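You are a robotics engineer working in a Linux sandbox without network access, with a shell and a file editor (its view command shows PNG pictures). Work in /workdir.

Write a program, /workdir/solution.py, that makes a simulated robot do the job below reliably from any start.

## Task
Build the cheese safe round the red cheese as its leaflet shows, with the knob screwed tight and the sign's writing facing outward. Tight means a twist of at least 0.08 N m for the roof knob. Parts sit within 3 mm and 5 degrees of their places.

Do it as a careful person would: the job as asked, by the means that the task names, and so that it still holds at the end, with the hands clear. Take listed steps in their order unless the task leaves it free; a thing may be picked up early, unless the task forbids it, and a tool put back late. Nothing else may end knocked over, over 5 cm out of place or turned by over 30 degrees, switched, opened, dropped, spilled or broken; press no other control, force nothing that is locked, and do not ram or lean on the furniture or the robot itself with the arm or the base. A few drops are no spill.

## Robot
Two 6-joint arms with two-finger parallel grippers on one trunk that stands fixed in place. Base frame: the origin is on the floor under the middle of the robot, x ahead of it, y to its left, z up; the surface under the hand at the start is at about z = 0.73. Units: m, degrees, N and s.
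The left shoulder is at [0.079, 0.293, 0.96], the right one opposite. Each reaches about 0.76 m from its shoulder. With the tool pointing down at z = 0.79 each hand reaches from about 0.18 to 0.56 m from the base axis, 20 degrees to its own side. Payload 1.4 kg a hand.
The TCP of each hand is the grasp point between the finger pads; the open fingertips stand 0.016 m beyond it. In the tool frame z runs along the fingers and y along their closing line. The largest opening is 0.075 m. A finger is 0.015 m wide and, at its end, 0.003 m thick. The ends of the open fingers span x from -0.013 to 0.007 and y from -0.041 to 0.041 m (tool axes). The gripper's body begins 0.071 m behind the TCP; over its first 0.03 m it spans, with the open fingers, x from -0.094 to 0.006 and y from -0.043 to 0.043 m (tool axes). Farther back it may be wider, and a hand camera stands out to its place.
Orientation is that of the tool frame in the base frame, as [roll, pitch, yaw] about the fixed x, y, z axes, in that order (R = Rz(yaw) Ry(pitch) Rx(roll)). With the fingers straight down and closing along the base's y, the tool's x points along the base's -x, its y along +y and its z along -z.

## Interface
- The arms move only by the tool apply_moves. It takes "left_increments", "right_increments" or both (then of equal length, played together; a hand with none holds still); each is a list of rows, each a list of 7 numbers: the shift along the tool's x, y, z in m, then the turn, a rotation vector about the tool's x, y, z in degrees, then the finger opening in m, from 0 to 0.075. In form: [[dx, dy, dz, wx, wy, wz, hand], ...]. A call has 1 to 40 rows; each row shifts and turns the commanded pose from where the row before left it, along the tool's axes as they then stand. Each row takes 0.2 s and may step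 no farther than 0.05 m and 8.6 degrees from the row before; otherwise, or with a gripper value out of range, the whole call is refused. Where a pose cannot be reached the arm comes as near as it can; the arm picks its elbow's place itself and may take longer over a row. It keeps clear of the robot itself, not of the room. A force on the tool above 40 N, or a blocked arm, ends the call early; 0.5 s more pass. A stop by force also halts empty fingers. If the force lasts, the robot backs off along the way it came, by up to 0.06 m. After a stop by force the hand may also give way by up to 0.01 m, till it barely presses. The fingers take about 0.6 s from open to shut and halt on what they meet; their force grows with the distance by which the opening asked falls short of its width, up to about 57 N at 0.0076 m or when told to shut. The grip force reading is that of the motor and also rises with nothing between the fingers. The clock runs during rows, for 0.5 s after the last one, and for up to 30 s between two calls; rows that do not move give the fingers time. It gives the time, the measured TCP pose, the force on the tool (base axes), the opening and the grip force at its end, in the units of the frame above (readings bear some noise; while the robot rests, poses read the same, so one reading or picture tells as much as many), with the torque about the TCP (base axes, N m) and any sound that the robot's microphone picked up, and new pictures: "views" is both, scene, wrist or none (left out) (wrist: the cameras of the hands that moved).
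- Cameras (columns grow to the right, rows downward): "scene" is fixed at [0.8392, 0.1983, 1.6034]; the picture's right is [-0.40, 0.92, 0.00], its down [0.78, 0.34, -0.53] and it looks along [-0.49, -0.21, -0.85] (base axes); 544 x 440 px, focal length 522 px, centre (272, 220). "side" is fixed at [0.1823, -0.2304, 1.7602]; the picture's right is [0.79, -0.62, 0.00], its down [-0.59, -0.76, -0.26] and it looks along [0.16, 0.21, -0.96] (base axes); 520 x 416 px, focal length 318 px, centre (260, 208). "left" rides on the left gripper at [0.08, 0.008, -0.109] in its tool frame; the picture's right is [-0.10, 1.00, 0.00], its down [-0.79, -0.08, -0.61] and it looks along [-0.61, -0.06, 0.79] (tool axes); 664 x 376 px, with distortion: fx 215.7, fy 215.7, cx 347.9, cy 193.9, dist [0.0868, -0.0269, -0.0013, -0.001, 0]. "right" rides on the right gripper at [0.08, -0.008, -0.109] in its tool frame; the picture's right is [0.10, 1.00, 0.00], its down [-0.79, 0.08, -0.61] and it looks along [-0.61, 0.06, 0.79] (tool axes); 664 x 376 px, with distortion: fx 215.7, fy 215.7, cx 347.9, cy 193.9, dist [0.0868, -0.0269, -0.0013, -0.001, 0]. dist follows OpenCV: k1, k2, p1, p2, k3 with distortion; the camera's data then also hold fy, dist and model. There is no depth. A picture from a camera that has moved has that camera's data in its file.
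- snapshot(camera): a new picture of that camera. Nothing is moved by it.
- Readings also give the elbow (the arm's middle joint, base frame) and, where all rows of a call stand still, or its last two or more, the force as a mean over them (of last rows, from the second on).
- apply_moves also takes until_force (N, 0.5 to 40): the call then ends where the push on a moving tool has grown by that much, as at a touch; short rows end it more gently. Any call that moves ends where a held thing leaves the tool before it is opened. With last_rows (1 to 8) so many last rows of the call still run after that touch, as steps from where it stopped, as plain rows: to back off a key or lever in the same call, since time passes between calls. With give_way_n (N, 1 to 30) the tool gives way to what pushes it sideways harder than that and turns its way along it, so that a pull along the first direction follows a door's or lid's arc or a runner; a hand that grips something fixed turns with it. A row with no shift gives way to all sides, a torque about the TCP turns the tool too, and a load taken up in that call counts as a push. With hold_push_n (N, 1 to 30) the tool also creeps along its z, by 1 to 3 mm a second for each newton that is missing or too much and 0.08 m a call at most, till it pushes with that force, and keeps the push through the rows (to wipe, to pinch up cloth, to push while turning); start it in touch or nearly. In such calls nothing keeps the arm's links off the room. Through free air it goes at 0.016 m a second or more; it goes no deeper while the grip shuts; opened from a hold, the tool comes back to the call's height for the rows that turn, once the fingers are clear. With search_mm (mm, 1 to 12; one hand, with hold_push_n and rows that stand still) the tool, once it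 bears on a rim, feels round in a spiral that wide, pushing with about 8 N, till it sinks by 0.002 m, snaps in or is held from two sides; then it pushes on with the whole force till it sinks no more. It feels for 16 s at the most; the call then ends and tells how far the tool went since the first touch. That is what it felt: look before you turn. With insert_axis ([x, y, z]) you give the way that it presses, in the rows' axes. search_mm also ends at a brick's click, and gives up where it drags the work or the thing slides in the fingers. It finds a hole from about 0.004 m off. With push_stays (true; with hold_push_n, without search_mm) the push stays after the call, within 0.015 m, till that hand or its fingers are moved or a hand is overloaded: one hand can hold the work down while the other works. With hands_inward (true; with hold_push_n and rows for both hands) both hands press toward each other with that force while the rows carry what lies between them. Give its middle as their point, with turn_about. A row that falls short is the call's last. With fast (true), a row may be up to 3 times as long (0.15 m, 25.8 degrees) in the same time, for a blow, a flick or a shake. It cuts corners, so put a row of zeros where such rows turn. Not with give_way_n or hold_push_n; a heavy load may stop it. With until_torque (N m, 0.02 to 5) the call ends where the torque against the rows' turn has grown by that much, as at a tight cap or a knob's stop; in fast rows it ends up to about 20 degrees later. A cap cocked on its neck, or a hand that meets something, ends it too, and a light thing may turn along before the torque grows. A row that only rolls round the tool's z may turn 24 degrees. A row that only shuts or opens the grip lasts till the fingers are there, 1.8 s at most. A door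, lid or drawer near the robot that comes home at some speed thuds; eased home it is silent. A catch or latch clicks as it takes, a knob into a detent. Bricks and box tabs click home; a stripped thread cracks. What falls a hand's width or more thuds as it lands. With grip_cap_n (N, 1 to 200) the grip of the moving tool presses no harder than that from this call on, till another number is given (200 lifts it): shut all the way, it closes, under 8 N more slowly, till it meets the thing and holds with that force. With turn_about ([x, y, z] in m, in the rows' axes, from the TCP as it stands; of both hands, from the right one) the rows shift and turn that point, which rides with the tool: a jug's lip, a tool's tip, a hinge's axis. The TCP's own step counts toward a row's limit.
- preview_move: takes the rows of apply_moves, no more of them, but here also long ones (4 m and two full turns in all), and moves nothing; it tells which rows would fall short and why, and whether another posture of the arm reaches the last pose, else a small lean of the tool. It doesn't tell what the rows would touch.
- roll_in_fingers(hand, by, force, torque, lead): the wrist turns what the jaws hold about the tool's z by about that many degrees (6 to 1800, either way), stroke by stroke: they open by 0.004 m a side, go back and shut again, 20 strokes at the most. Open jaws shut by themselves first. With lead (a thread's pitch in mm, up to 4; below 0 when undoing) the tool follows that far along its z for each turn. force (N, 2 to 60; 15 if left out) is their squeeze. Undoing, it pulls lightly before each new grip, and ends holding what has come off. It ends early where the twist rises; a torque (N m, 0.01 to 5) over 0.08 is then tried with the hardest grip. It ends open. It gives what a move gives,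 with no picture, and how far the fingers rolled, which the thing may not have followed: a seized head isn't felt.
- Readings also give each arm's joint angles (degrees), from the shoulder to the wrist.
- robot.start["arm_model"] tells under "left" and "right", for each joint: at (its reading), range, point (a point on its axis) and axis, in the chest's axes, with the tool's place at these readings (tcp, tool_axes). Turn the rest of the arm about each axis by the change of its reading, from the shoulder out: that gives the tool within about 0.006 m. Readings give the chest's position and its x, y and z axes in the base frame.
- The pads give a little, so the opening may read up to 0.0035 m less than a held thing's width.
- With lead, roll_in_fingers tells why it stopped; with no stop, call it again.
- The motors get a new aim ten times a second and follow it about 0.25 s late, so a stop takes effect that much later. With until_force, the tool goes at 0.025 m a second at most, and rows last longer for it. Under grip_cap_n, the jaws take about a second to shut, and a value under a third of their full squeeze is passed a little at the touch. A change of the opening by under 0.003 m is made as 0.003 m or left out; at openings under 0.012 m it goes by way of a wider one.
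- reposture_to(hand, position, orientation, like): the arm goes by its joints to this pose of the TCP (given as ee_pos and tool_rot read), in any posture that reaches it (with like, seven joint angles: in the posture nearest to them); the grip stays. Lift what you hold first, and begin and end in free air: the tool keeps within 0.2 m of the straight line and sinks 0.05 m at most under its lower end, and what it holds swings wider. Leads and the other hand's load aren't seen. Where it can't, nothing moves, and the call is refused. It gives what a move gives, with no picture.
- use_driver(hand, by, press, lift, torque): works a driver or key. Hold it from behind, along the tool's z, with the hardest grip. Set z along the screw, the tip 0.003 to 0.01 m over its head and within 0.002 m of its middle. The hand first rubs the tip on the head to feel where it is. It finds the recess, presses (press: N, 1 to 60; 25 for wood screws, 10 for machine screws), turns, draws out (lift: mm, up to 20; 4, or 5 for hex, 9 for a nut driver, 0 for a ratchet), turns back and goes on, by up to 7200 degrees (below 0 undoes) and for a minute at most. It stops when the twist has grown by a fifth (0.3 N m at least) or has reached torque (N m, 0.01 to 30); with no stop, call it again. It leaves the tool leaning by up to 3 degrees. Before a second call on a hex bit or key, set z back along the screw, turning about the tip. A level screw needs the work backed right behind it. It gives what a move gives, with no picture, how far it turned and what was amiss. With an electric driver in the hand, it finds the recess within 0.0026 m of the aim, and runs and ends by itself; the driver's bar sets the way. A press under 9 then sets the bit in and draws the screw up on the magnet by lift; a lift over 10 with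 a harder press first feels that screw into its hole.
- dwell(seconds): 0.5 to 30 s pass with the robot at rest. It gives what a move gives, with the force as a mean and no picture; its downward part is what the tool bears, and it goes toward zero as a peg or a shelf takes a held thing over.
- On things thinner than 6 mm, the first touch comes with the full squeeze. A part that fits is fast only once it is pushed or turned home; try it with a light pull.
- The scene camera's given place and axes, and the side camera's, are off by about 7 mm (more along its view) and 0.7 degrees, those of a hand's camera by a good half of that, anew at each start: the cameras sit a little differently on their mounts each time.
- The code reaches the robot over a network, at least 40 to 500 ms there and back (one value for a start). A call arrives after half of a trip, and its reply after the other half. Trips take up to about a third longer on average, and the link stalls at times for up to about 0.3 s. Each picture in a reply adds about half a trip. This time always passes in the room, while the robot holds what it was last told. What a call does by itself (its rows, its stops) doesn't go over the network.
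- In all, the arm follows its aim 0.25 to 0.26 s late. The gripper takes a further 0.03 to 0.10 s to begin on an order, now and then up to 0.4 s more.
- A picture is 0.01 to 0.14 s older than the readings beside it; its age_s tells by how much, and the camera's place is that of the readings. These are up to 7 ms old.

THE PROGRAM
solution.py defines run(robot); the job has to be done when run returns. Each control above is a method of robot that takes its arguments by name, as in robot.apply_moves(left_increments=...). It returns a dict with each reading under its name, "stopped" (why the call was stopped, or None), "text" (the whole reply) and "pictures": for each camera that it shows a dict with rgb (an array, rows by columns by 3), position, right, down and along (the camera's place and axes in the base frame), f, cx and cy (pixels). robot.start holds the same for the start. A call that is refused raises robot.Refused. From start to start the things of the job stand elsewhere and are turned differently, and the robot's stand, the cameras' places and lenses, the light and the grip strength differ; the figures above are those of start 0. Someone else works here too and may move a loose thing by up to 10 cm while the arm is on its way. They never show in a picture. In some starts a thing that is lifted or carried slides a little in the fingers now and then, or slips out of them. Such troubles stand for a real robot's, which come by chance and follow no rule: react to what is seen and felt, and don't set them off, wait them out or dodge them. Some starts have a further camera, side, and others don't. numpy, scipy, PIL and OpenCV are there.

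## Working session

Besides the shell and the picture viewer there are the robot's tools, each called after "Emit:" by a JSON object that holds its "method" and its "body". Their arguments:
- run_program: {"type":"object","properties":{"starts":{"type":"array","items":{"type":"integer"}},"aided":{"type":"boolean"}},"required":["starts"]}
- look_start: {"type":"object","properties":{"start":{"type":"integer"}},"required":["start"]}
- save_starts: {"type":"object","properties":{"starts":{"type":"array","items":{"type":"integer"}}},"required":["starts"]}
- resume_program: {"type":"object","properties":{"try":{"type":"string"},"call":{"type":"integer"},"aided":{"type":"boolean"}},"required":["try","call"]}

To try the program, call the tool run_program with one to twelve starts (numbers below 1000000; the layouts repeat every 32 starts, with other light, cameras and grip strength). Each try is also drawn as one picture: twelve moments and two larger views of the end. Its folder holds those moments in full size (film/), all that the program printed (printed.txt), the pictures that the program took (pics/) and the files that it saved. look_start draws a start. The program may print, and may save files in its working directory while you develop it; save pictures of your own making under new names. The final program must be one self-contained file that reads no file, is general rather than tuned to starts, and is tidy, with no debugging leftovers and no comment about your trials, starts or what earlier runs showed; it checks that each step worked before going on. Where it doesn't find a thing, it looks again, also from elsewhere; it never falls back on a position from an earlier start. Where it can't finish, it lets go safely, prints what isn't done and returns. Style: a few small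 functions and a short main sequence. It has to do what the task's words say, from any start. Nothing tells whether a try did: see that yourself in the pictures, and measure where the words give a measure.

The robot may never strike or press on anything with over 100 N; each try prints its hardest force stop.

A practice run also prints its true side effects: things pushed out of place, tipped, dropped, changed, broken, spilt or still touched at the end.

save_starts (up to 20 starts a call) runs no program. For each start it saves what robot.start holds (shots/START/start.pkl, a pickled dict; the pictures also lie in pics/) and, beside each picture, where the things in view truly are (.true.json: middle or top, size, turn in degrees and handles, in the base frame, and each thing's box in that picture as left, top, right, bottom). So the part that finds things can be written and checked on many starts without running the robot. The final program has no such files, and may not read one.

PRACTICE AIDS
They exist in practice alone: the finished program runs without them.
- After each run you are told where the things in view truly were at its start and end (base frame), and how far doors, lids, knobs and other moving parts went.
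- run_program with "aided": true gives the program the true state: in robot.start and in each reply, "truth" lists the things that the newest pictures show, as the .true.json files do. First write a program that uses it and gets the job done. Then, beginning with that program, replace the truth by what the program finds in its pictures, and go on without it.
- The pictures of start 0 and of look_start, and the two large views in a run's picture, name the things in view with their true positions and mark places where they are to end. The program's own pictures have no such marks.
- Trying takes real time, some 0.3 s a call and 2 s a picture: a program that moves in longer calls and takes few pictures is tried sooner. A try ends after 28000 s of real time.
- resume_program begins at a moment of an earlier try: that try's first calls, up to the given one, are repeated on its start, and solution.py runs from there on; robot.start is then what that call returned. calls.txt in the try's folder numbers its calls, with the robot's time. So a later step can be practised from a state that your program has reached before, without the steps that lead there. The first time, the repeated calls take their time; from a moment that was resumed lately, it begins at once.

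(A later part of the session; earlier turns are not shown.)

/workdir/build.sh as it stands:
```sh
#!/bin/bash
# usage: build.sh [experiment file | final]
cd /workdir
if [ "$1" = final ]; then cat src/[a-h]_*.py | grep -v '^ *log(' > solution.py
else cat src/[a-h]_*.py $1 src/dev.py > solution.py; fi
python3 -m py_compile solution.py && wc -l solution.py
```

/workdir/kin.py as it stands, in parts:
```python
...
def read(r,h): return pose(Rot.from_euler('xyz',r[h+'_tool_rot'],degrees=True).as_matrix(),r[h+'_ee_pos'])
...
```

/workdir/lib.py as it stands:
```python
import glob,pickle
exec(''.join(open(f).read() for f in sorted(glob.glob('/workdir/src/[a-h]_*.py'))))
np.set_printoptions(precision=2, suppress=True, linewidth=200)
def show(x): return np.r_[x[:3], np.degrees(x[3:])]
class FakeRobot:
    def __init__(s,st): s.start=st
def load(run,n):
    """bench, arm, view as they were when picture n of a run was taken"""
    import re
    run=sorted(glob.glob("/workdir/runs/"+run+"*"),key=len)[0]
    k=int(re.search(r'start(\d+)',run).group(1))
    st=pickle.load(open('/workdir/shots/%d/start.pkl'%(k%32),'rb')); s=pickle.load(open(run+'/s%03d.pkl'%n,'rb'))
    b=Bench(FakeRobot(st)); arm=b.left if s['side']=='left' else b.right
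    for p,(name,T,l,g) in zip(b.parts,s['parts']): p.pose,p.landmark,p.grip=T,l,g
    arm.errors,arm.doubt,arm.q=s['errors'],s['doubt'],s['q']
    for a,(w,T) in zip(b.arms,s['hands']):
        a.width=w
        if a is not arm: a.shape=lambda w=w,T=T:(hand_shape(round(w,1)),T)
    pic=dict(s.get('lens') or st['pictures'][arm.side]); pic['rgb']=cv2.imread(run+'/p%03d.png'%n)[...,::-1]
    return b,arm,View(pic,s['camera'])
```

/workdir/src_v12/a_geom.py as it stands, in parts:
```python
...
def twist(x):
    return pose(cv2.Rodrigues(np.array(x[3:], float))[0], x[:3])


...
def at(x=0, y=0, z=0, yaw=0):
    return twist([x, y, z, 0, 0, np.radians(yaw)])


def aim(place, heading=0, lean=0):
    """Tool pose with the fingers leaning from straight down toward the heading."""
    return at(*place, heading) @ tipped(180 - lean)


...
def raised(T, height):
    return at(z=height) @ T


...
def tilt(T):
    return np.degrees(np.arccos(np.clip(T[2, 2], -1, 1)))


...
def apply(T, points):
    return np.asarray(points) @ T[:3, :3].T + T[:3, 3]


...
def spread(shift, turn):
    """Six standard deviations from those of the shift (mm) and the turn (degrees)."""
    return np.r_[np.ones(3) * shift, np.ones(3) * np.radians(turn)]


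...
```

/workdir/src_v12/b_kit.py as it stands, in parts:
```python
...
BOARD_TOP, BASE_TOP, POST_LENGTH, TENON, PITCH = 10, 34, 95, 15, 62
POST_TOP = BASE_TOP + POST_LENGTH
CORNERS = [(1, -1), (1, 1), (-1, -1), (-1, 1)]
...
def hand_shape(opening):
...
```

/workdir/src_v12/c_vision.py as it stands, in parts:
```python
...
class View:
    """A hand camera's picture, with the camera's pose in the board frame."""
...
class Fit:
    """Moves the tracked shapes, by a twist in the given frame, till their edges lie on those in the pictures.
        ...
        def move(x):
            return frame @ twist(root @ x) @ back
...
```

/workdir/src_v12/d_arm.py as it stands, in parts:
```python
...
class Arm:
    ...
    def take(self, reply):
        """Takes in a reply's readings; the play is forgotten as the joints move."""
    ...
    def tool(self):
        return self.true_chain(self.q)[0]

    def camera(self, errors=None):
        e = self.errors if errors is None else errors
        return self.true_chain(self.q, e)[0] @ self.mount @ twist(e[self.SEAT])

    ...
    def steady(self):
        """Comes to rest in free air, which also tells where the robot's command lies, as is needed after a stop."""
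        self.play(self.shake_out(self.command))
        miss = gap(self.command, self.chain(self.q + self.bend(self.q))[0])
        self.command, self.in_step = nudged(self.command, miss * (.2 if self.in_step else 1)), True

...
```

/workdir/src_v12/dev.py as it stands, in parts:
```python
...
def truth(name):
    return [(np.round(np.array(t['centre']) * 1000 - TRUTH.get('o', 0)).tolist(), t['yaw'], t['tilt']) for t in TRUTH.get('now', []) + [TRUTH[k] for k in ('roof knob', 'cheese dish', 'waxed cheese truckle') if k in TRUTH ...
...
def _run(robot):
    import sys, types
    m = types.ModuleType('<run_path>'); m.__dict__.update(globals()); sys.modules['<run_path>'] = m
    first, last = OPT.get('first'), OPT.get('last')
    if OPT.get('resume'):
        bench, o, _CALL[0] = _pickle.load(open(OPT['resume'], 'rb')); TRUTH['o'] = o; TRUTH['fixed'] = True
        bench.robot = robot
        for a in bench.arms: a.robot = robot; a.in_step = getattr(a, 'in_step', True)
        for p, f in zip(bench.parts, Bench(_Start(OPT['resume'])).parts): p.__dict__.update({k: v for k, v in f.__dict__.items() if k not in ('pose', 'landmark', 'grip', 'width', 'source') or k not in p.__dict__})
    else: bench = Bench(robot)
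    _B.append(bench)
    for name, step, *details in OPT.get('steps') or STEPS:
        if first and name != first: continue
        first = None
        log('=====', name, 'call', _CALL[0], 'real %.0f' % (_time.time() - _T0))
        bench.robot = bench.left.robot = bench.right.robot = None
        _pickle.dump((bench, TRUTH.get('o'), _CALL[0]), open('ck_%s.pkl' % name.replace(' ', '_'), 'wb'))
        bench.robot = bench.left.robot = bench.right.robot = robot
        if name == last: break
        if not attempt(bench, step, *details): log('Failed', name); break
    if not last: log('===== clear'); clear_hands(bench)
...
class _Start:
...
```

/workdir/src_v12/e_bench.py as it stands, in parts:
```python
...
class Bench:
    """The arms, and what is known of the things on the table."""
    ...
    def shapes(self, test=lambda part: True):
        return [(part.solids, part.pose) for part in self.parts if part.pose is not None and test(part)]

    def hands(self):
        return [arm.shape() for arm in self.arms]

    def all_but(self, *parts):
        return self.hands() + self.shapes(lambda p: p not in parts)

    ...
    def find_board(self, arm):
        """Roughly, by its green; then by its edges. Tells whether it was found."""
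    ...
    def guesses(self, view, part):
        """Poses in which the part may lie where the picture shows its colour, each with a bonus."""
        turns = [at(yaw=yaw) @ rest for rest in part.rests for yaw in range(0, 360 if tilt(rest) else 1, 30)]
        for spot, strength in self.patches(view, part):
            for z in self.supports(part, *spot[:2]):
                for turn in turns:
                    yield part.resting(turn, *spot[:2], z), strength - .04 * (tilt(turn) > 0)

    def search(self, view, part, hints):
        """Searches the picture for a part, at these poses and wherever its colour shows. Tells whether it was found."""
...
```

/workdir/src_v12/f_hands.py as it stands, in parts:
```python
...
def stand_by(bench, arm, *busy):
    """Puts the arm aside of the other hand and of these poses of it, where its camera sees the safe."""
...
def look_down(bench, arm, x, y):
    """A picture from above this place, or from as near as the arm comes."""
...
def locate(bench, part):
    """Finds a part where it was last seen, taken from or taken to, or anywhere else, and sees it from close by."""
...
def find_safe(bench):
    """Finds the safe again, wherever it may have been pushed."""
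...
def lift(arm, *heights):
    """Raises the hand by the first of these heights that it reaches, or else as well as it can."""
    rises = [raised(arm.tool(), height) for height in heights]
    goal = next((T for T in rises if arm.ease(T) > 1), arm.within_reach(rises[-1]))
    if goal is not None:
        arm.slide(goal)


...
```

```bash
cd /workdir && cat > x3.py <<'E'

OPT = dict(fresh=True)
def setup_built(bench):
    base = at(-63, 70)
    bench.base.pose = base
    def put(p, T): p.pose = base @ T; p.landmark = True; bench.safe.append(p)
    put(bench.dish, at(z=34)); put(bench.cheese, at(z=38)); put(bench.roof, at(z=POST_TOP))
    for k, (a, b) in enumerate(CORNERS):
        put(bench.posts[k], at(PITCH * a, PITCH * b, BASE_TOP, np.degrees(np.arctan2(b, a)) + 135))
        put(bench.screens[k], at(yaw=(0, -90, 90, 180)[k]) @ at(PITCH, 0, BASE_TOP))
    for arm in bench.arms:
        arm.opening = 75
        arm.steady()
        arm.move(raised(arm.tool(), 40))
    for arm in bench.arms:
        for x, y, z in ((-140, 170, 260), (-170, 120, 280), (-90, 200, 260), (-180, 220, 230)):
            arm.move(aim((x, 30 + y * arm.sign, z), -15 * arm.sign, 15))
            if bench.find_board(arm): break
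    find_safe(bench)
    for arm in bench.arms:
        look_down(bench, arm, -100, 30 + 150 * arm.sign)
    for arm in bench.arms: stand_by(bench, arm)
OPT['steps'] = [('setup', setup_built), ('knob', fit_knob)]
OPT['last'] = None
E
python3 - <<'E'
from ed import *
s=open('/workdir/src/dev.py').read()
s=s.replace("""    else: bench = Bench(robot)
""","""    elif OPT.get('fresh'):
        bench = Bench(_Start(0))
        for a in bench.arms: a.robot = robot; a.take(robot.start); a.command, a.in_step = a.reading, False
    else: bench = Bench(robot)
""")
open('/workdir/src/dev.py','w').write(s)
E
./build.sh x3.py
```

```text
1632 solution.py
```

Emit:
{"method": "resume_program", "body": {"try": "runs/042_start1018", "call": 443, "aided": true}}

```text
start 1018: the program ran to its end; ended at 1083 s after 86 calls; force stops 0; side effects: none; picture: runs/043_start1018/film.png
truly, at the start (base frame, m): corner post middle [0.605, 0.285, 0.802], turned -90.0 degrees; corner post middle [0.605, 0.227, 0.802], turned 0.0 degrees; corner post middle [0.605, 0.169, 0.802], turned -90.0 degrees; corner post middle [0.605, 0.111, 0.802], turned 180.0 degrees; fly screen middle [0.365, 0.23, 0.79], turned -90.0 degrees; fly screen middle [0.411, 0.23, 0.79], turned -90.0 degrees; fly screen middle [0.457, 0.23, 0.79], turned -90.0 degrees; fly screen middle [0.503, 0.23, 0.79], turned -90.0 degrees; cheese dish middle [0.403, -0.191, 0.75], turned 155.0 degrees; waxed cheese truckle middle [0.423, -0.317, 0.761], turned 89.0 degrees; cheese safe roof middle [0.565, -0.24, 0.763], turned -90.0 degrees; slate sign middle [0.36, 0.095, 0.765], turned -90.0 degrees; roof knob middle [0.542, 0.143, 0.755], turned -63.0 degrees; cheese safe base middle [0.524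, -0.022, 0.754], turned -90.0 degrees; green work board middle [0.49, -0.01, 0.745], turned -90.0 degrees
truly, at the end (base frame, m): corner post middle [0.535, 0.11, 0.808], turned -180.0 degrees; corner post middle [0.411, -0.014, 0.808], turned -1.0 degrees; corner post middle [0.411, 0.111, 0.808], turned -90.0 degrees; corner post middle [0.535, -0.014, 0.808], turned 90.0 degrees; fly screen middle [0.412, 0.047, 0.811], turned -90.0 degrees; fly screen middle [0.474, 0.11, 0.811], turned 0.0 degrees; fly screen middle [0.472, -0.015, 0.811], turned 0.0 degrees; fly screen middle [0.535, 0.049, 0.811], turned -90.0 degrees; cheese dish middle [0.474, 0.047, 0.774], turned 160.0 degrees; waxed cheese truckle middle [0.473, 0.046, 0.789], turned 91.0 degrees; cheese safe roof middle [0.474, 0.049, 0.872], turned -90.0 degrees; slate sign middle [0.36, 0.095, 0.765], turned -90.0 degrees; roof knob middle [0.549, 0.231, 0.755], turned -37.0 degrees; cheese safe base middle [0.462, 0.048, 0.754], turned -90.0 degrees; green work board middle [0.49, -0.01, 0.745], turned -90.0 degrees
Trouble: the right arm cannot reach.
Trouble: the right arm cannot reach.
Trouble: the right arm cannot reach.
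Trouble: the left arm is at its limits.
Trouble: the left arm is at its limits.
Trouble: the left arm cannot reach.
Trouble: the left arm cannot reach.
Trouble: the left arm cannot reach.
```

```bash
cd /workdir && head -40 runs/043_start1018/dev.log | cut -c1-200
```

```text
[0] ===== setup call 0 real 548
[1] left 9 rows  tool [-72.82 302.39 146.03] lag [-1.26 -0.42 -2.9 ] F [ 0.9  1.2 -0.5] w 74.7 t 878.0
[2] left 2 rows  tool [-72.85 302.49 183.21] lag [-0.    0.06 -2.86] F [-1.1  0.6 -1.5] w 74.7 t 879.1
[3] right 9 rows  tool [-28.58  65.38 192.83] lag [ 0.29 -0.01 -2.31] F [2.8 2.1 1. ] w 75.0 t 881.6
[3] trouble the right arm cannot reach
[4] left 3 rows  tool [-72.75 302.39 183.41] lag [ 0.1  -0.04 -2.66] F [-0.7  0.  -1.6] w 74.7 t 882.9
[5] left 3 rows  tool [-72.65 302.49 183.6 ] lag [ 0.2   0.06 -2.46] F [ 0.   0.5 -1. ] w 74.7 t 884.2
[6] left 6 rows  tool [-72.5  303.18 225.77] lag [ 0.17  0.65 -2.89] F [-0.7 -0.2 -3.4] w 74.7 t 886.1
[7] left 9 rows  tool [-72.35 303.08 229.94] lag [0.29 0.59 1.32] F [-1.4 -0.7  0.7] w 74.7 t 888.6
[8] right 3 rows  tool [-28.7   65.27 192.53] lag [-0.1 -0.1 -0.3] F [0.9 1.5 1. ] w 75.0 t 889.8
[9] right 3 rows  tool [-28.68  65.28 192.54] lag [-0.1 -0.1 -0.3] F [1.4 1.2 0.9] w 75.0 t 891.1
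[10] right 6 rows  tool [-33.46  62.3  223.03] lag [-0.37  0.59 -4.45] F [-8.8 -8.  -4.8] w 75.0 t 893.0
[11] right 9 rows  tool [-33.28  61.57 228.95] lag [-0.28 -0.21  1.42] F [2.  1.1 1.2] w 75.0 t 895.5
[12] right 1 rows {'views': 'wrist'} tool [-33.38  61.56 228.75] lag [-0.33 -0.17  0.94] F [0.6 0.2 0.6] w 75.0 t 896.4
[12] picture 1 right
[12]    fit 1 look m 0.99 n 84 [-31.71  14.26  28.11   4.26   0.6    4.11]
[12] base [-62.21  70.52  -0.     0.    -0.    -0.27] [([-73.0, 70.0, 24.0], -90.0, 0)]
[13] left 9 rows  tool [-73.06 302.98 228.76] lag [-0.44  0.4  -0.13] F [-1.   0.   0.1] w 74.7 t 903.9
[14] left 2 rows  tool [-72.84 302.28 264.55] lag [ 0.25 -0.67 -4.2 ] F [-1.9  0.6 -1. ] w 74.7 t 905.0
[15] right 9 rows  tool [-72.97  63.31 233.28] lag [ 0.16 -0.57 -0.69] F [2.8 1.8 1.1] w 75.0 t 907.5
[15] trouble the right arm cannot reach
[16] left 3 rows  tool [-72.43 303.17 265.14] lag [ 0.65  0.23 -3.6 ] F [ 0.3  0.2 -1.4] w 74.7 t 908.8
[17] left 3 rows  tool [-72.43 303.17 265.24] lag [ 0.65  0.23 -3.5 ] F [-0.1 -0.6 -1.2] w 74.7 t 910.1
[18] left 6 rows  tool [-72.51 302.78 311.13] lag [-0.13 -0.39  0.92] F [0.  0.8 0. ] w 74.7 t 912.0
[19] left 9 rows  tool [-72.81 302.38 309.46] lag [-0.4  -0.77 -0.82] F [2.4 0.9 2. ] w 74.7 t 914.5
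[20] right 3 rows  tool [-73.06  63.21 232.95] lag [ 0.03 -0.55 -0.85] F [1.1 1.3 1.5] w 75.0 t 915.7
[21] right 3 rows  tool [-73.07  63.21 232.95] lag [ 0.03 -0.55 -0.85] F [1.1 1.9 1.1] w 75.0 t 917.0
[22] right 6 rows  tool [-77.34  59.72 265.78] lag [ 0.12 -0.01 -2.11] F [3.8 3.3 2.2] w 75.0 t 918.9
[23] right 9 rows  tool [-77.66  59.14 268.48] lag [-0.19 -0.6   0.54] F [ 0.5  0.1 -0.1] w 75.0 t 921.4
[24] right 1 rows {'views': 'wrist'} tool [-77.66  59.14 268.37] lag [-0.15 -0.48  0.33] F [ 0.8 -0.4  0.6] w 75.0 t 922.3
[24] picture 2 right
[24]    fit 2 look m 0.91 n 89 [-0.24  0.06 -0.49 -0.06 -0.03 -0.  ]
[24] base [-62.1   71.04   0.     0.    -0.    -0.2 ] [([-73.0, 70.0, 24.0], -90.0, 0)]
[25] left 9 rows  tool [-72.69 303.17 310.67] lag [-0.2   0.2   0.51] F [ 0.4 -0.1  0.4] w 74.7 t 931.4
[26] left 3 rows  tool [-72.62 303.87 350.59] lag [ 0.14  0.72 -0.06] F [-6.9 -1.2 -6.2] w 74.7 t 932.6
[27] right 9 rows  tool [-77.38  59.92 267.81] lag [ 0.02 -0.21  0.07] F [0.8 0.9 0.9] w 75.0 t 935.1
[27] trouble the right arm cannot reach
[28] left 3 rows  tool [-72.71 302.97 350.99] lag [ 0.04 -0.18  0.34] F [-1.9  0.6 -1.9] w 74.7 t 936.4
[29] left 3 rows  tool [-72.61 302.97 350.98] lag [ 0.14 -0.18  0.34] F [-2.4  0.4 -2.5] w 74.7 t 937.7
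[30] left 6 rows  tool [-73.09 302.57 386.01] lag [-0.5  -0.39  0.04] F [-0.9  2.1 -3.6] w 74.7 t 939.8
```

```bash
cd /workdir && python3 - <<'E'
s=open('x3.py').read()
s=s.replace("arm.move(raised(arm.tool(), 40))","lift(arm, 30)")
open('x3.py','w').write(s)
E
./build.sh x3.py
```

```text
1632 solution.py
```

Emit:
{"method": "resume_program", "body": {"try": "runs/042_start1018", "call": 443, "aided": true}}

```text
start 1018: the program ran to its end; ended at 920 s after 17 calls; force stops 0; side effects: none; picture: runs/044_start1018/film.png
truly, at the start (base frame, m): corner post middle [0.605, 0.285, 0.802], turned -90.0 degrees; corner post middle [0.605, 0.227, 0.802], turned 0.0 degrees; corner post middle [0.605, 0.169, 0.802], turned -90.0 degrees; corner post middle [0.605, 0.111, 0.802], turned 180.0 degrees; fly screen middle [0.365, 0.23, 0.79], turned -90.0 degrees; fly screen middle [0.411, 0.23, 0.79], turned -90.0 degrees; fly screen middle [0.457, 0.23, 0.79], turned -90.0 degrees; fly screen middle [0.503, 0.23, 0.79], turned -90.0 degrees; cheese dish middle [0.403, -0.191, 0.75], turned 155.0 degrees; waxed cheese truckle middle [0.423, -0.317, 0.761], turned 89.0 degrees; cheese safe roof middle [0.565, -0.24, 0.763], turned -90.0 degrees; slate sign middle [0.36, 0.095, 0.765], turned -90.0 degrees; roof knob middle [0.542, 0.143, 0.755], turned -63.0 degrees; cheese safe base middle [0.524, -0.022, 0.754], turned -90.0 degrees; green work board middle [0.49, -0.01, 0.745], turned -90.0 degrees
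truly, at the end (base frame, m): corner post middle [0.535, 0.11, 0.808], turned -180.0 degrees; corner post middle [0.411, -0.014, 0.808], turned -1.0 degrees; corner post middle [0.411, 0.111, 0.808], turned -90.0 degrees; corner post middle [0.535, -0.014, 0.808], turned 90.0 degrees; fly screen middle [0.412, 0.047, 0.811], turned -90.0 degrees; fly screen middle [0.474, 0.11, 0.811], turned 0.0 degrees; fly screen middle [0.472, -0.015, 0.811], turned 0.0 degrees; fly screen middle [0.535, 0.049, 0.811], turned -90.0 degrees; cheese dish middle [0.474, 0.047, 0.774], turned 160.0 degrees; waxed cheese truckle middle [0.473, 0.046, 0.789], turned 91.0 degrees; cheese safe roof middle [0.474, 0.049, 0.872], turned -90.0 degrees; slate sign middle [0.36, 0.095, 0.765], turned -90.0 degrees; roof knob middle [0.549, 0.231, 0.755], turned -37.0 degrees; green work board middle [0.49, -0.01, 0.745], turned -90.0 degrees; cheese safe base middle [0.462, 0.048, 0.754], turned -90.0 degrees; red napkin middle [0.715, 0.498, 0.747], its own corners [[0.694, 0.602, 0.731], [0.622, 0.485, 0.735], [0.706, 0.354, 0.756], [0.817, 0.554, 0.731]], 35% lying open
^^^^^^^^
  File "solution.py", line 1343, in fit_knob
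    install(bench, bench.knob, bench.nearest(bench.knob), knob_grips(), 31, seats, 7, margin=6)
                               ~~~~~~~~~~~~~^^^^^^^^^^^^
  File "solution.py", line 720, in nearest
    return sorted(self.arms, key=lambda arm: norm(arm.shoulder() - part.pose[:3, 3]))
  File "solution.py", line 720, in <lambda>
    return sorted(self.arms, key=lambda arm: norm(arm.shoulder() - part.pose[:3, 3]))
                                                                   ~~~~~~~~~^^^^^^^
TypeError: 'NoneType' object is not subscriptable
```

```bash
cd /workdir && grep -E "=====|search|grip |trouble|follow|hover|refit:knob|settled|picture" runs/044_start1018/dev.log | cut -c1-220
```

```text
[0] ===== setup call 0 real 0
[6] picture 1 left
[8] picture 2 right
[9] picture 3 left
[11] picture 4 left
[13] picture 5 right
[17] ===== knob call 17 real 35
[17] ===== end real 35 s cpu 15
```

```bash
cd /workdir && python3 - <<'E'
s=open('x3.py').read()
s=s.replace("    for arm in bench.arms: stand_by(bench, arm)\n","    locate(bench, bench.knob)\n    for arm in bench.arms: stand_by(bench, arm)\n")
open('x3.py','w').write(s)
E
./build.sh x3.py
```

```text
1633 solution.py
```

Emit:
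{"method": "resume_program", "body": {"try": "runs/042_start1018", "call": 443, "aided": true}}

```text
start 1018: the program ran to its end; ended at 990 s after 51 calls; force stops 0; side effects: none; picture: runs/045_start1018/film.png
truly, at the start (base frame, m): corner post middle [0.605, 0.285, 0.802], turned -90.0 degrees; corner post middle [0.605, 0.227, 0.802], turned 0.0 degrees; corner post middle [0.605, 0.169, 0.802], turned -90.0 degrees; corner post middle [0.605, 0.111, 0.802], turned 180.0 degrees; fly screen middle [0.365, 0.23, 0.79], turned -90.0 degrees; fly screen middle [0.411, 0.23, 0.79], turned -90.0 degrees; fly screen middle [0.457, 0.23, 0.79], turned -90.0 degrees; fly screen middle [0.503, 0.23, 0.79], turned -90.0 degrees; cheese dish middle [0.403, -0.191, 0.75], turned 155.0 degrees; waxed cheese truckle middle [0.423, -0.317, 0.761], turned 89.0 degrees; cheese safe roof middle [0.565, -0.24, 0.763], turned -90.0 degrees; slate sign middle [0.36, 0.095, 0.765], turned -90.0 degrees; roof knob middle [0.542, 0.143, 0.755], turned -63.0 degrees; cheese safe base middle [0.524, -0.022, 0.754], turned -90.0 degrees; green work board middle [0.49, -0.01, 0.745], turned -90.0 degrees
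truly, at the end (base frame, m): corner post middle [0.535, 0.11, 0.808], turned -180.0 degrees; corner post middle [0.411, -0.014, 0.808], turned -1.0 degrees; corner post middle [0.411, 0.111, 0.808], turned -90.0 degrees; corner post middle [0.535, -0.014, 0.808], turned 90.0 degrees; fly screen middle [0.412, 0.048, 0.811], turned -90.0 degrees; fly screen middle [0.474, 0.11, 0.811], turned 0.0 degrees; fly screen middle [0.472, -0.015, 0.811], turned 0.0 degrees; fly screen middle [0.535, 0.049, 0.811], turned -90.0 degrees; cheese dish middle [0.474, 0.047, 0.774], turned 160.0 degrees; waxed cheese truckle middle [0.473, 0.046, 0.789], turned 91.0 degrees; cheese safe roof middle [0.474, 0.049, 0.871], turned -90.0 degrees; slate sign middle [0.36, 0.095, 0.765], turned -90.0 degrees; roof knob middle [0.474, 0.049, 0.892], turned -37.0 degrees; cheese safe base middle [0.462, 0.048, 0.754], turned -90.0 degrees; green work board middle [0.49, -0.01, 0.745], turned -90.0 degrees
```

```bash
cd /workdir && grep -E "=====|search|grip |trouble|follow|hover|refit:knob|settled|picture" runs/045_start1018/dev.log | cut -c1-220
```

```text
[0] ===== setup call 0 real 1
[6] picture 1 left
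[8] picture 2 right
[9] picture 3 left
[11] picture 4 left
[13] picture 5 right
[14] picture 6 right
[14] search knob merit 0.80 False
[15] picture 7 left
[15] search knob merit 0.99 (array([ 33.83, 252.4 ,  18.91]), np.float64(68.8486074586282), 'true-believed [-5.8  0.6  0.7] yaw -37.0 tilt 0')
[17] picture 8 left
[17] search knob merit 1.19 (array([ 13.74, 252.49,  10.06]), np.float64(0.5321756421974352), 'true-believed [ 0.4  0.5 -0.1] yaw -37.0 tilt 0')
[21] ===== knob call 21 real 44
[22] picture 9 left
[22] search knob merit 1.24 (array([ 14.14, 252.72,  10.  ]), np.float64(1.1668394135121074), 'true-believed [ 0.2  0.3 -0. ] yaw -37.0 tilt 0')
[22] grip knob left [-3.  0. 30.] lean 20 head 1 -0 merit 35
[24] picture 10 left
[24]    fit 10 refit:knob m 0.78 n 104 [-0.16  0.1   0.42  0.34  0.2  -0.08]
[24] hover knob [-0.11  0.02  0.43  0.34  0.2  -0.08] true-believed [ 0.3  0.2 -0.4] yaw -37.0 tilt 0
[27] picture 11 left
[30] picture 12 left
[32] picture 13 left
[32]    follow 13 knob m 0.50 [-0.    0.55 -0.31  0.14  0.19  0.02] true-believed [-0.4  0.2  0.1] yaw -36.0 tilt 1 0.50/112 0.50/110 0.34/105 0.18/115 0.51/107 0.54/96
[36] picture 14 left
[37] picture 15 right
[37]    follow 14 knob m 0.54 [ 0.01 -0.01 -0.26  0.23  0.08 -0.01] true-believed [0.6 0.7 0.4] yaw -37.0 tilt 1 0.54/156 0.54/153 0.41/146 0.30/156 0.54/155 0.40/146
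[48] picture 16 left
[49] picture 17 right
[49]    fit 16 refit:knob m 0.88 n 146 [-0.13 -0.11  0.14  0.22 -0.61 -0.05]
[49] settled knob 0.8820493039451238 [ 0.03 -0.05  0.14  0.22 -0.61 -0.05] true-believed [ 0.5  0.7 -0.1] yaw -37.0 tilt 0
[49] ===== clear
[51] ===== end real 98 s cpu 30
```

```bash
cd /workdir && cat > t47.py <<'E'
import glob,re,pickle,numpy as np
rows=[]
for d in sorted(glob.glob('runs/03[2-9]_start*')+glob.glob('runs/04*_start*')):
    try: L=open(d+'/dev.log').read().split('\n')
    except: continue
    n=None
    for l in L:
        m=re.search(r'\] picture (\d+)',l)
        if m: n=int(m[1])
        m=re.search(r'search knob merit ([\d.]+) \(array\(\[(.*?)\]\), np.float64\(([\d.e-]+)\), \'true-believed \[(.*?)\] yaw \S+ tilt (\d+)',l)
        if m:
            try: s=pickle.load(open(d+'/s%03d.pkl'%n,'rb'))
            except: continue
            p=np.array(eval('['+m[2]+']')); w=p-s['camera'][:3,3]
            rows.append((np.degrees(np.arcsin(-w[2]/np.linalg.norm(w))),np.linalg.norm(w),float(m[1]),float(m[3]),float(m[5]),np.linalg.norm(np.array(m[4].split(),float)),d[5:],n))
print(len(rows))
R=np.array([r[:6] for r in rows])
for lo,hi in ((0,35),(35,45),(45,55),(55,65),(65,75),(75,91)):
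    k=(R[:,0]>=lo)&(R[:,0]<hi); print(lo,hi,k.sum(),'wrong',(abs(R[k,3]-R[k,4])>25).sum(),'off>4',(R[k,5]>4).sum())
for r in rows:
    if abs(r[3]-r[4])>25 or r[5]>4: print('el %.0f d %.0f merit %.2f tilt %.0f true %.0f off %.1f %s %d'%r)
E
python3 t47.py
```

```text
251
0 35 48 wrong 0 off>4 14
35 45 23 wrong 0 off>4 2
45 55 37 wrong 1 off>4 4
55 65 22 wrong 0 off>4 3
65 75 110 wrong 2 off>4 9
75 91 11 wrong 0 off>4 0
el 21 d 549 merit 1.23 tilt 1 true 0 off 5.3 032_start53 121
el 68 d 340 merit 1.12 tilt 2 true 0 off 10.3 032_start71 5
el 23 d 487 merit 1.24 tilt 1 true 0 off 4.0 032_start71 113
el 55 d 225 merit 1.01 tilt 10 true 0 off 11.2 032_start80 113
el 21 d 538 merit 1.23 tilt 0 true 0 off 5.3 033_start38 112
el 23 d 606 merit 0.94 tilt 1 true 0 off 4.4 033_start38 117
el 21 d 539 merit 1.22 tilt 0 true 0 off 4.6 033_start43 117
el 65 d 340 merit 1.23 tilt 2 true 0 off 11.0 033_start49 8
el 47 d 402 merit 1.15 tilt 4 true 0 off 47.1 033_start49 20
el 21 d 535 merit 1.23 tilt 1 true 0 off 5.0 033_start49 125
el 21 d 541 merit 1.18 tilt 0 true 0 off 5.4 033_start50 110
el 20 d 571 merit 1.18 tilt 1 true 0 off 6.2 033_start52 115
el 20 d 576 merit 1.14 tilt 1 true 0 off 5.1 033_start59 117
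el 22 d 527 merit 1.16 tilt 1 true 0 off 5.3 033_start61 126
el 61 d 357 merit 1.31 tilt 2 true 0 off 11.1 036_start128 8
el 22 d 528 merit 1.22 tilt 2 true 0 off 6.2 037_start129 121
el 68 d 349 merit 1.05 tilt 2 true 0 off 10.4 037_start135 5
el 21 d 535 merit 1.24 tilt 1 true 0 off 4.8 037_start159 116
el 61 d 359 merit 1.34 tilt 2 true 0 off 11.2 041_start160 8
el 30 d 412 merit 1.25 tilt 1 true 0 off 20.0 041_start160 109
el 73 d 328 merit 1.07 tilt 1 true 0 off 9.0 041_start160 110
el 53 d 392 merit 1.32 tilt 3 true 0 off 12.9 041_start163 8
el 74 d 327 merit 1.09 tilt 3 true 0 off 10.0 041_start163 9
el 21 d 529 merit 1.12 tilt 1 true 0 off 5.9 041_start163 121
el 67 d 321 merit 0.82 tilt 68 true 0 off 486.8 041_start173 7
el 68 d 322 merit 0.81 tilt 68 true 0 off 482.4 041_start173 19
el 41 d 526 merit 0.96 tilt 1 true 0 off 15.2 041_start173 21
el 75 d 306 merit 1.03 tilt 1 true 0 off 10.7 041_start173 22
el 36 d 331 merit 1.15 tilt 1 true 0 off 16.6 041_start176 108
el 48 d 433 merit 1.32 tilt 1 true 0 off 13.3 041_start184 120
el 74 d 330 merit 1.09 tilt 1 true 0 off 9.9 041_start184 121
el 52 d 373 merit 0.99 tilt 69 true 0 off 5.9 045_start1018 7
```

```bash
cd /workdir && for x in 032_start71 033_start49 036_start128 041_start160 041_start163 041_start184 041_start173; do echo "# $x"; grep -E "search knob|hover knob|trouble" runs/$x/dev.log | sed 's/np.float64//; s/array//' | cut -c1-170; done
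```

```text
# 032_start71
[7] search knob merit 1.12 (([-203.62,  -72.2 ,    0.47]), (1.7484107855003308), 'true-believed [-2.1 -3.4  9.5] yaw 20.0 tilt 0')
[90] trouble the cheese is not seated
[467] search knob merit 0.80 False
[468] search knob merit 1.24 (([-206.38,  -80.14,    9.11]), (0.7902598941220709), 'true-believed [0.4 3.9 0.9] yaw 20.0 tilt 0')
[470] search knob merit 1.08 (([-205.84,  -76.81,    9.16]), (0.6053414949917959), 'true-believed [-0.1  0.7  0.8] yaw 20.0 tilt 0')
[472] hover knob [ 0.2   2.16 -0.22  0.29  0.13  0.98] true-believed [-0.3 -1.6  1.1] yaw 20.0 tilt 0
# 033_start49
[12] search knob merit 1.23 (([-202.12,  -37.46,    0.2 ]), (1.8866437408976329), 'true-believed [-0.9 -5.   9.8] yaw -122.0 tilt 0')
[41] search knob merit 0.80 False
[42] search knob merit 0.80 False
[44] search knob merit 1.15 (([-163.94,  -18.33,    9.72]), (3.5694337723930945), 'true-believed [-39.7 -25.3   0.3] yaw -122.0 tilt 0')
[46] search knob merit 1.20 (([-203.1 ,  -43.34,   10.11]), (0.36314759094561855), 'true-believed [ 0.1  0.2 -0.1] yaw -122.0 tilt 0')
[50] hover knob [ 0.23 -0.12  0.2   0.44  0.64 -0.41] true-believed [ 0.   0.2 -0.3] yaw -122.0 tilt 0
[71] search knob merit 1.16 (([-168.81, -121.7 ,   10.37]), (0.6394145645235032), 'true-believed [-0.3  0.6 -0.4] yaw -90.0 tilt 0')
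[119] trouble the cheese is not seated
[473] search knob merit 0.80 False
[474] search knob merit 1.23 (([-168.28, -126.21,    9.02]), (1.3239986759847118), 'true-believed [-0.6  4.9  1. ] yaw -90.0 tilt 0')
[476] search knob merit 1.09 (([-169.11, -122.21,    9.03]), (1.1004682212339458), 'true-believed [0.2 0.9 1. ] yaw -90.0 tilt 0')
[478] hover knob [0.64 0.91 0.85 1.09 0.42 0.69] true-believed [-0.4 -0.3  0.2] yaw -90.0 tilt 0
# 036_start128
[12] search knob merit 1.31 (([-198.89,    5.91,    0.44]), (1.585165627429905), 'true-believed [-1.1 -5.5  9.6] yaw 103.0 tilt 0')
[409] search knob merit 0.80 False
[410] search knob merit 1.35 (([-199.49,   -0.09,   10.28]), (0.4314224758633499), 'true-believed [-0.4  0.1 -0.3] yaw 103.0 tilt 0')
[412] search knob merit 1.11 (([-200.09,   -0.19,   10.31]), (0.5239751872265217), 'true-believed [ 0.2  0.2 -0.3] yaw 103.0 tilt 0')
[414] hover knob [ 0.62  0.33 -0.16 -0.13  0.34 -0.06] true-believed [-0.3 -0.1 -0.1] yaw 103.0 tilt 0
# 041_start160
[12] search knob merit 1.34 (([-198.86,    6.22,    0.46]), (1.5126866915495043), 'true-believed [-1.1 -5.8  9.5] yaw 103.0 tilt 0')
[490] search knob merit 0.80 False
[491] search knob merit 1.25 (([-199.86,  -18.12,    1.16]), (0.57663028245409), 'true-believed [-0.1 18.   8.8] yaw 103.0 tilt 0')
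[493] search knob merit 1.07 (([-196.88,    0.5 ,    1.48]), (1.0780146929264554), 'true-believed [-2.9 -0.6  8.5] yaw 103.0 tilt 0')
[494] trouble the right arm fell short
[504] search knob merit 1.24 (([-198.73,   -0.74,   10.09]), (1.2948479695849573), 'true-believed [-0.9  0.7 -0.1] yaw 103.0 tilt 0')
[508] hover knob [-0.23 -0.16  0.2   0.58  0.69  0.28] true-believed [-0.5  0.7 -0.3] yaw 103.0 tilt 0
# 041_start163
[10] search knob merit 0.80 False
[11] search knob merit 1.32 (([-201.83,   47.21,    0.41]), (2.799521449701931), 'true-believed [-2.8  8.2  9.6] yaw 119.0 tilt 0')
[15] search knob merit 1.09 (([-201.08,   55.49,    0.61]), (2.6458678142649683), 'true-believed [-3.5 -0.1  9.4] yaw 119.0 tilt 0')
[46] search knob merit 0.80 False
[47] search knob merit 0.97 (([-204.27,   55.43,   10.48]), (1.9431487993573213), 'true-believed [-0.3  0.2 -0.5] yaw 119.0 tilt 0')
[50] hover knob [-0.23 -0.08 -0.52  0.58  1.    0.27] true-believed [0.2 0.2 0.1] yaw 119.0 tilt 0
[72] search knob merit 1.16 (([-130.11, -120.2 ,    9.69]), (0.7660690738421678), 'true-believed [-0.1  0.1  0.3] yaw 116.0 tilt 0')
[100] trouble stopped in row 6 (right hand): the held thing left the tool; the commanded pose is now the measured one
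[451] search knob merit 0.80 False
[452] search knob merit 1.12 (([-128.39, -125.95,    8.94]), (1.3904858363759434), 'true-believed [-1.5  5.6  1.1] yaw 116.0 tilt 0')
[454] search knob merit 1.17 (([-130.2 , -120.74,    8.98]), (1.2834685204541187), 'true-believed [0.2 0.4 1. ] yaw 116.0 tilt 0')
[456] hover knob [-0.22  0.01  0.83  0.82 -0.34 -0.18] true-believed [0.4 0.2 0.2] yaw 116.0 tilt 0
# 041_start184
[20] search knob merit 0.80 False
[21] search knob merit 0.80 False
[23] search knob merit 1.34 (([-206.84,    5.44,    9.86]), (0.3516152417062581), 'true-believed [-0.1 -0.5  0.1] yaw 102.0 tilt 0')
[25] search knob merit 1.14 (([-207.  ,    4.5 ,    9.89]), (0.20975780281991918), 'true-believed [-0.   0.4  0.1] yaw 102.0 tilt 0')
[32] trouble the dish is not where it was
[510] search knob merit 0.80 False
[511] search knob merit 0.80 False
[513] search knob merit 1.32 (([-204.93,   14.34,    0.52]), (1.052273472588303), 'true-believed [-2.1 -9.1  9.5] yaw 102.0 tilt 0')
[515] search knob merit 1.09 (([-203.7 ,    5.21,    0.69]), (1.1613748320060844), 'true-believed [-3.3  0.1  9.3] yaw 102.0 tilt 0')
[517] hover knob [-1.72  3.87  1.22  1.38 -1.42 -0.38] true-believed [-2.  -4.2  8.1] yaw 102.0 tilt 0
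# 041_start173
[10] search knob merit 0.82 (([-173.45, -343.84,    8.71]), (68.26990732917783), 'true-believed [-62.5 482.8   0.7] yaw -80.0 tilt 0')
[41] search knob merit 0.80 False
[42] search knob merit 0.80 False
[44] search knob merit 0.81 (([-173.28, -339.85,    8.61]), (68.29451791960372), 'true-believed [-62.6 478.3   0.8] yaw -80.0 tilt 0')
[44] trouble no way to hold the knob
[54] search knob merit 0.96 (([-224.21,  127.86,    9.85]), (0.7752443917444845), 'true-believed [ 2.2 11.3 -9.9] yaw -80.0 tilt 0')
[56] search knob merit 1.03 (([-225.73,  138.77,    9.86]), (1.2644699120248295), 'true-believed [ 4.   0.4 -9.9] yaw -80.0 tilt 0')
[60] hover knob [ 2.17  1.49 -0.07 -0.52  0.67 -0.13] true-believed [ 2.  -0.9 -9.8] yaw -80.0 tilt 0
[81] search knob merit 1.30 (([-129.09, -120.06,   10.08]), (0.2916813636393858), 'true-believed [ 0.1  1.  -0.1] yaw -80.0 tilt 0')
[102] trouble the cheese is not where it was
[459] search knob merit 0.80 False
[460] search knob merit 1.25 (([-128.62, -120.6 ,    9.92]), (0.5107136248778346), 'true-believed [-0.3  1.5  0.1] yaw -80.0 tilt 0')
[462] search knob merit 1.30 (([-128.66, -119.86,    9.83]), (0.4962885313933564), 'true-believed [-0.2  0.8  0.2] yaw -80.0 tilt 0')
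[464] hover knob [ 0.38  0.1   0.27 -0.13  0.45  0.31] true-believed [-0.5  0.7 -0.1] yaw -80.0 tilt 0
```

```bash
cd /workdir && cat runs/03[2-9]_start*/dev.log runs/04*_start*/dev.log 2>/dev/null | grep -E "search .* merit .*array" | awk '{print $3, $5}' | python3 -c "
import sys,collections,numpy as np
D=collections.defaultdict(list)
for l in sys.stdin: a,b=l.split(); D[a].append(float(b))
for k,v in D.items(): print(k,len(v),sorted(v)[:14],np.median(v))
"; python3 pv.py 041_start173 7 19
```

```text
cheese 199 [0.8, 0.8, 0.8, 0.8, 0.81, 0.81, 0.81, 0.82, 0.83, 0.83, 0.84, 0.84, 0.85, 0.85] 1.07
dish 152 [0.87, 0.87, 0.94, 0.95, 0.96, 0.97, 0.97, 1.01, 1.01, 1.02, 1.03, 1.03, 1.04, 1.07] 1.22
knob 251 [0.81, 0.82, 0.87, 0.87, 0.88, 0.89, 0.89, 0.9, 0.92, 0.93, 0.94, 0.94, 0.94, 0.94] 1.18
sign 60 [0.81, 0.82, 0.82, 0.83, 0.83, 0.83, 0.83, 0.84, 0.84, 0.84, 0.84, 0.84, 0.84, 0.84] 0.875
screen 1 [1.14] 1.14
```

View /workdir/v/a.png

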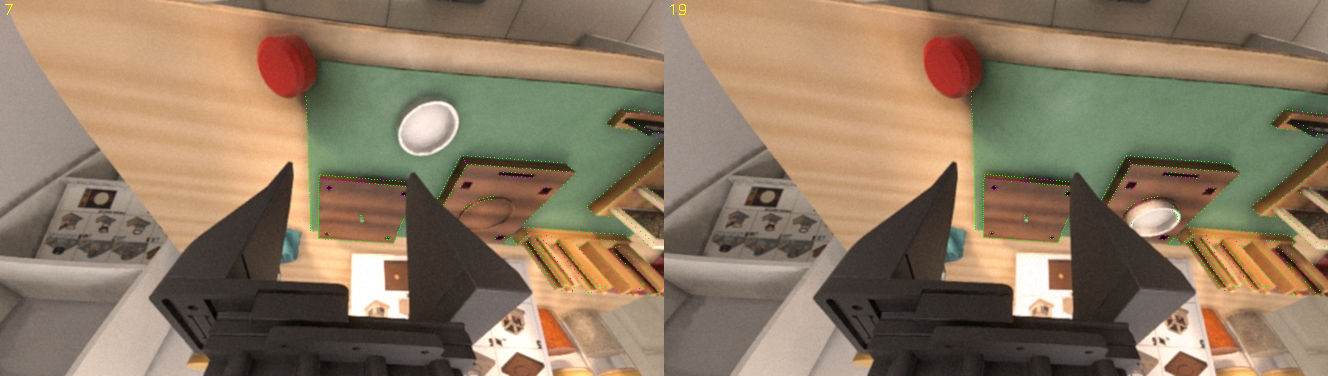

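```bash
cd /workdir && cat t1.py | head -40; cat pv.py | head -30
```

```text
from lib import *
import lib,sys
lib.log=lambda *a:0
import types,sys as S
m=types.ModuleType('<run_path>'); m.__dict__.update(lib.__dict__); S.modules['<run_path>']=m
def ck(run,step):
    return pickle.load(open(glob.glob('runs/%s/ck_%s.pkl'%(run,step))[0],'rb'))[0]
def margins(arm,q):
    (x,_,z),(front,middle,half)=apply(arm.chain(q)[0],arm.BALLS).T,arm.TRUNK.T[...,None]
    room=np.hypot(np.maximum(x-front,0),np.maximum(abs(z-middle)-half,0))-arm.RADII
    return np.degrees(q).round(),np.degrees(np.minimum(q-arm.limits[:,0],arm.limits[:,1]-q)).round(),room.min(0).round()
if __name__=='__main__':
  for run in sys.argv[1:]:
    b=ck(run,'sign'); print(run,np.degrees(b.left.limits).round().tolist())
    for arm in b.arms:
      for lean in (40,45,50,55,65):
        for rise in (0,39):
            T=raised(b.base.pose@at(-89,0,18)@aim((0,0,37),0,lean)@at(z=-8),rise)
            try: q=arm.joints_for(T,-50); print(arm.side,lean,rise,*margins(arm,q),'ease %.0f'%arm.ease(T),'room %.0f'%b.room(arm,T,71,[b.sign]))
            except Failed as e: print(arm.side,lean,rise,e)
# viewer: pv.py rundir n1 n2 ... [-c cols] [-s scale] [-r crop] [-n (no marks)]
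import sys,pickle,argparse,os,glob,cv2,numpy as np
p=argparse.ArgumentParser();p.add_argument('run');p.add_argument('n',nargs='+');p.add_argument('-c',type=int,default=2);p.add_argument('-s',type=float,default=1);p.add_argument('-r');p.add_argument('-x',action='store_true');p.add_argument('-o',default='/workdir/v/a.png')
a=p.parse_args()
run=a.run if os.path.isdir(a.run) else sorted(glob.glob('/workdir/runs/'+a.run+'*'))[0]
ns=[]
for s in a.n:
    if '-' in s: x,y=map(int,s.split('-')); ns+=list(range(x,y+1))
    else: ns.append(int(s))
ims=[]
for n in ns:
    im=cv2.imread(f'{run}/p{n:03d}.png')
    if im is None: continue
    x0=y0=0
    if a.r: x0,y0,x1,y1=map(int,a.r.split(',')); im=im[y0:y1,x0:x1]
    im=cv2.resize(im,None,fx=a.s,fy=a.s,interpolation=cv2.INTER_CUBIC)
    f=f'{run}/m{n:03d}.pkl'
    if os.path.exists(f) and not a.x:
        last={}
        for who,px,w in pickle.load(open(f,'rb')): last[who]=(px,w)
        for who,(px,w) in last.items():
            for (u,v),k in zip(px,w):
                c=((0,255,0) if who.startswith('look') else (255,255,0)) if k>.15 else (255,0,255)
                u=int(round((u-x0+.5)*a.s-.5)); v=int(round((v-y0+.5)*a.s-.5))
                if 0<=u<im.shape[1] and 0<=v<im.shape[0]:
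                    if a.s>=2: cv2.rectangle(im,(u,v),(u+1,v+1),c,-1)
                    else: im[v,u]=c
    cv2.putText(im,str(n),(3,14),0,.5,(0,255,255),1)
    ims.append(im)
while len(ims)%a.c: ims.append(0*ims[0])
```

```bash
cd /workdir && cat lib.py; cat > t48.py <<'E'
# offline search test: collects cases, runs Bench.search on them
import glob,re,pickle,sys,os,numpy as np,cv2
exec(open('/workdir/lib.py').read())
def cases(names):
    out=[]
    for d in sorted(glob.glob('runs/03[2-9]_start*')+glob.glob('runs/04*_start*')):
        try: L=open(d+'/dev.log').read().split('\n'); TR=dict(pickle.load(open(d+'/truth.pkl','rb')))
        except: continue
        n=None
        for l in L:
            m=re.search(r'\] picture (\d+)',l)
            if m: n=int(m[1])
            m=re.search(r'search (\w+) merit ([\d.]+) (.*)',l)
            if m and m[1] in names and os.path.exists(d+'/s%03d.pkl'%n):
                t=re.search(r'\(array\(\[(.*?)\]\), np.float64\(([\d.e-]+)\), \'true-believed \[(.*?)\] yaw \S+ tilt (\d+)',m[3])
                key={'knob':'knob','cheese':'truckle','dish':'dish','sign':'sign'}[m[1]]
                true=[(c,tl) for nm,c,y,tl in TR.get(n,[]) if key in nm]
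                out.append((d,n,m[1],float(m[2]),true[0] if true else None,t and (np.array(eval('['+t[1]+']')),float(t[2]),np.linalg.norm(np.array(t[3].split(),float)))))
    return out
class R: start=pickle.load(open('/workdir/shots/0/start.pkl','rb'))
B=Bench(R)
def load(d,n):
    s=pickle.load(open(d+'/s%03d.pkl'%n,'rb'))
    for p,(nm,T,lm,g) in zip(B.parts,s['parts']): p.pose,p.landmark=T,lm
    B.hands=lambda:[(hand_shape(round(w,1)),T) for w,T in s['hands']]
    v=View(dict(rgb=cv2.imread(d+'/p%03d.png'%n)[...,::-1],**s['lens']),s['camera'])
    marks,others=B.shapes(lambda p:p.landmark),B.shapes(lambda p:not p.landmark)+B.hands()
    fit=Fit([v],marks,others,v.camera,spread(5,1.5))
    v.camera=v.camera@inv(twist(fit.twist))
    return v
if __name__=='__main__':
    C=cases(['knob'])
    print(len(C),sum(c[5] is None for c in C))
    print('tipped',sorted((c[3],c[0][5:],c[1]) for c in C if c[4] and c[4][1]>25 and c[5]))
E
export OMP_NUM_THREADS=1; python3 t48.py
```

```text
import glob,pickle
exec(''.join(open(f).read() for f in sorted(glob.glob('/workdir/src/[a-h]_*.py'))))
np.set_printoptions(precision=2, suppress=True, linewidth=200)
def show(x): return np.r_[x[:3], np.degrees(x[3:])]
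class FakeRobot:
    def __init__(s,st): s.start=st
def load(run,n):
    """bench, arm, view as they were when picture n of a run was taken"""
    import re
    run=sorted(glob.glob("/workdir/runs/"+run+"*"),key=len)[0]
    k=int(re.search(r'start(\d+)',run).group(1))
    st=pickle.load(open('/workdir/shots/%d/start.pkl'%(k%32),'rb')); s=pickle.load(open(run+'/s%03d.pkl'%n,'rb'))
    b=Bench(FakeRobot(st)); arm=b.left if s['side']=='left' else b.right
    for p,(name,T,l,g) in zip(b.parts,s['parts']): p.pose,p.landmark,p.grip=T,l,g
    arm.errors,arm.doubt,arm.q=s['errors'],s['doubt'],s['q']
    for a,(w,T) in zip(b.arms,s['hands']):
        a.width=w
        if a is not arm: a.shape=lambda w=w,T=T:(hand_shape(round(w,1)),T)
    pic=dict(s.get('lens') or st['pictures'][arm.side]); pic['rgb']=cv2.imread(run+'/p%03d.png'%n)[...,::-1]
    return b,arm,View(pic,s['camera'])
388 137
tipped [(1.04, '037_start159', 8), (1.1, '037_start159', 18), (1.12, '037_start159', 7)]
```

```bash
cd /workdir && cat > t49.py <<'E'
from t48 import *
import multiprocessing as mp
C=[c for c in cases(['knob']) if c[4] is not None]
def work(c):
    d,n,name,merit,true,was=c
    v=load(d,n); part=B.knob; part.pose=None; part.landmark=False
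    others=B.all_but(part); doubt=spread([7, 7, .4 * part.wobble], [part.wobble, part.wobble, 12]); out=[]
    for guess,bonus in B.guesses(v,part):
        fit=Fit([v],[(part.solids,guess)],others,at(*apply(guess,part.middle)),doubt,2)
        T=fit.move@guess
        out.append((fit.support/(fit.count+12),bonus+.04*(tilt(guess)>0),T))
    return c,v.camera,out,[(p.name,p.pose) for p in B.parts]
if __name__=='__main__':
    with mp.Pool(2) as p: pickle.dump(p.map(work,C,4),open('knobs.pkl','wb'))
E
export OMP_NUM_THREADS=1; time python3 t49.py
```

```text
real	3m9.307s
user	6m5.892s
sys	0m1.920s
```

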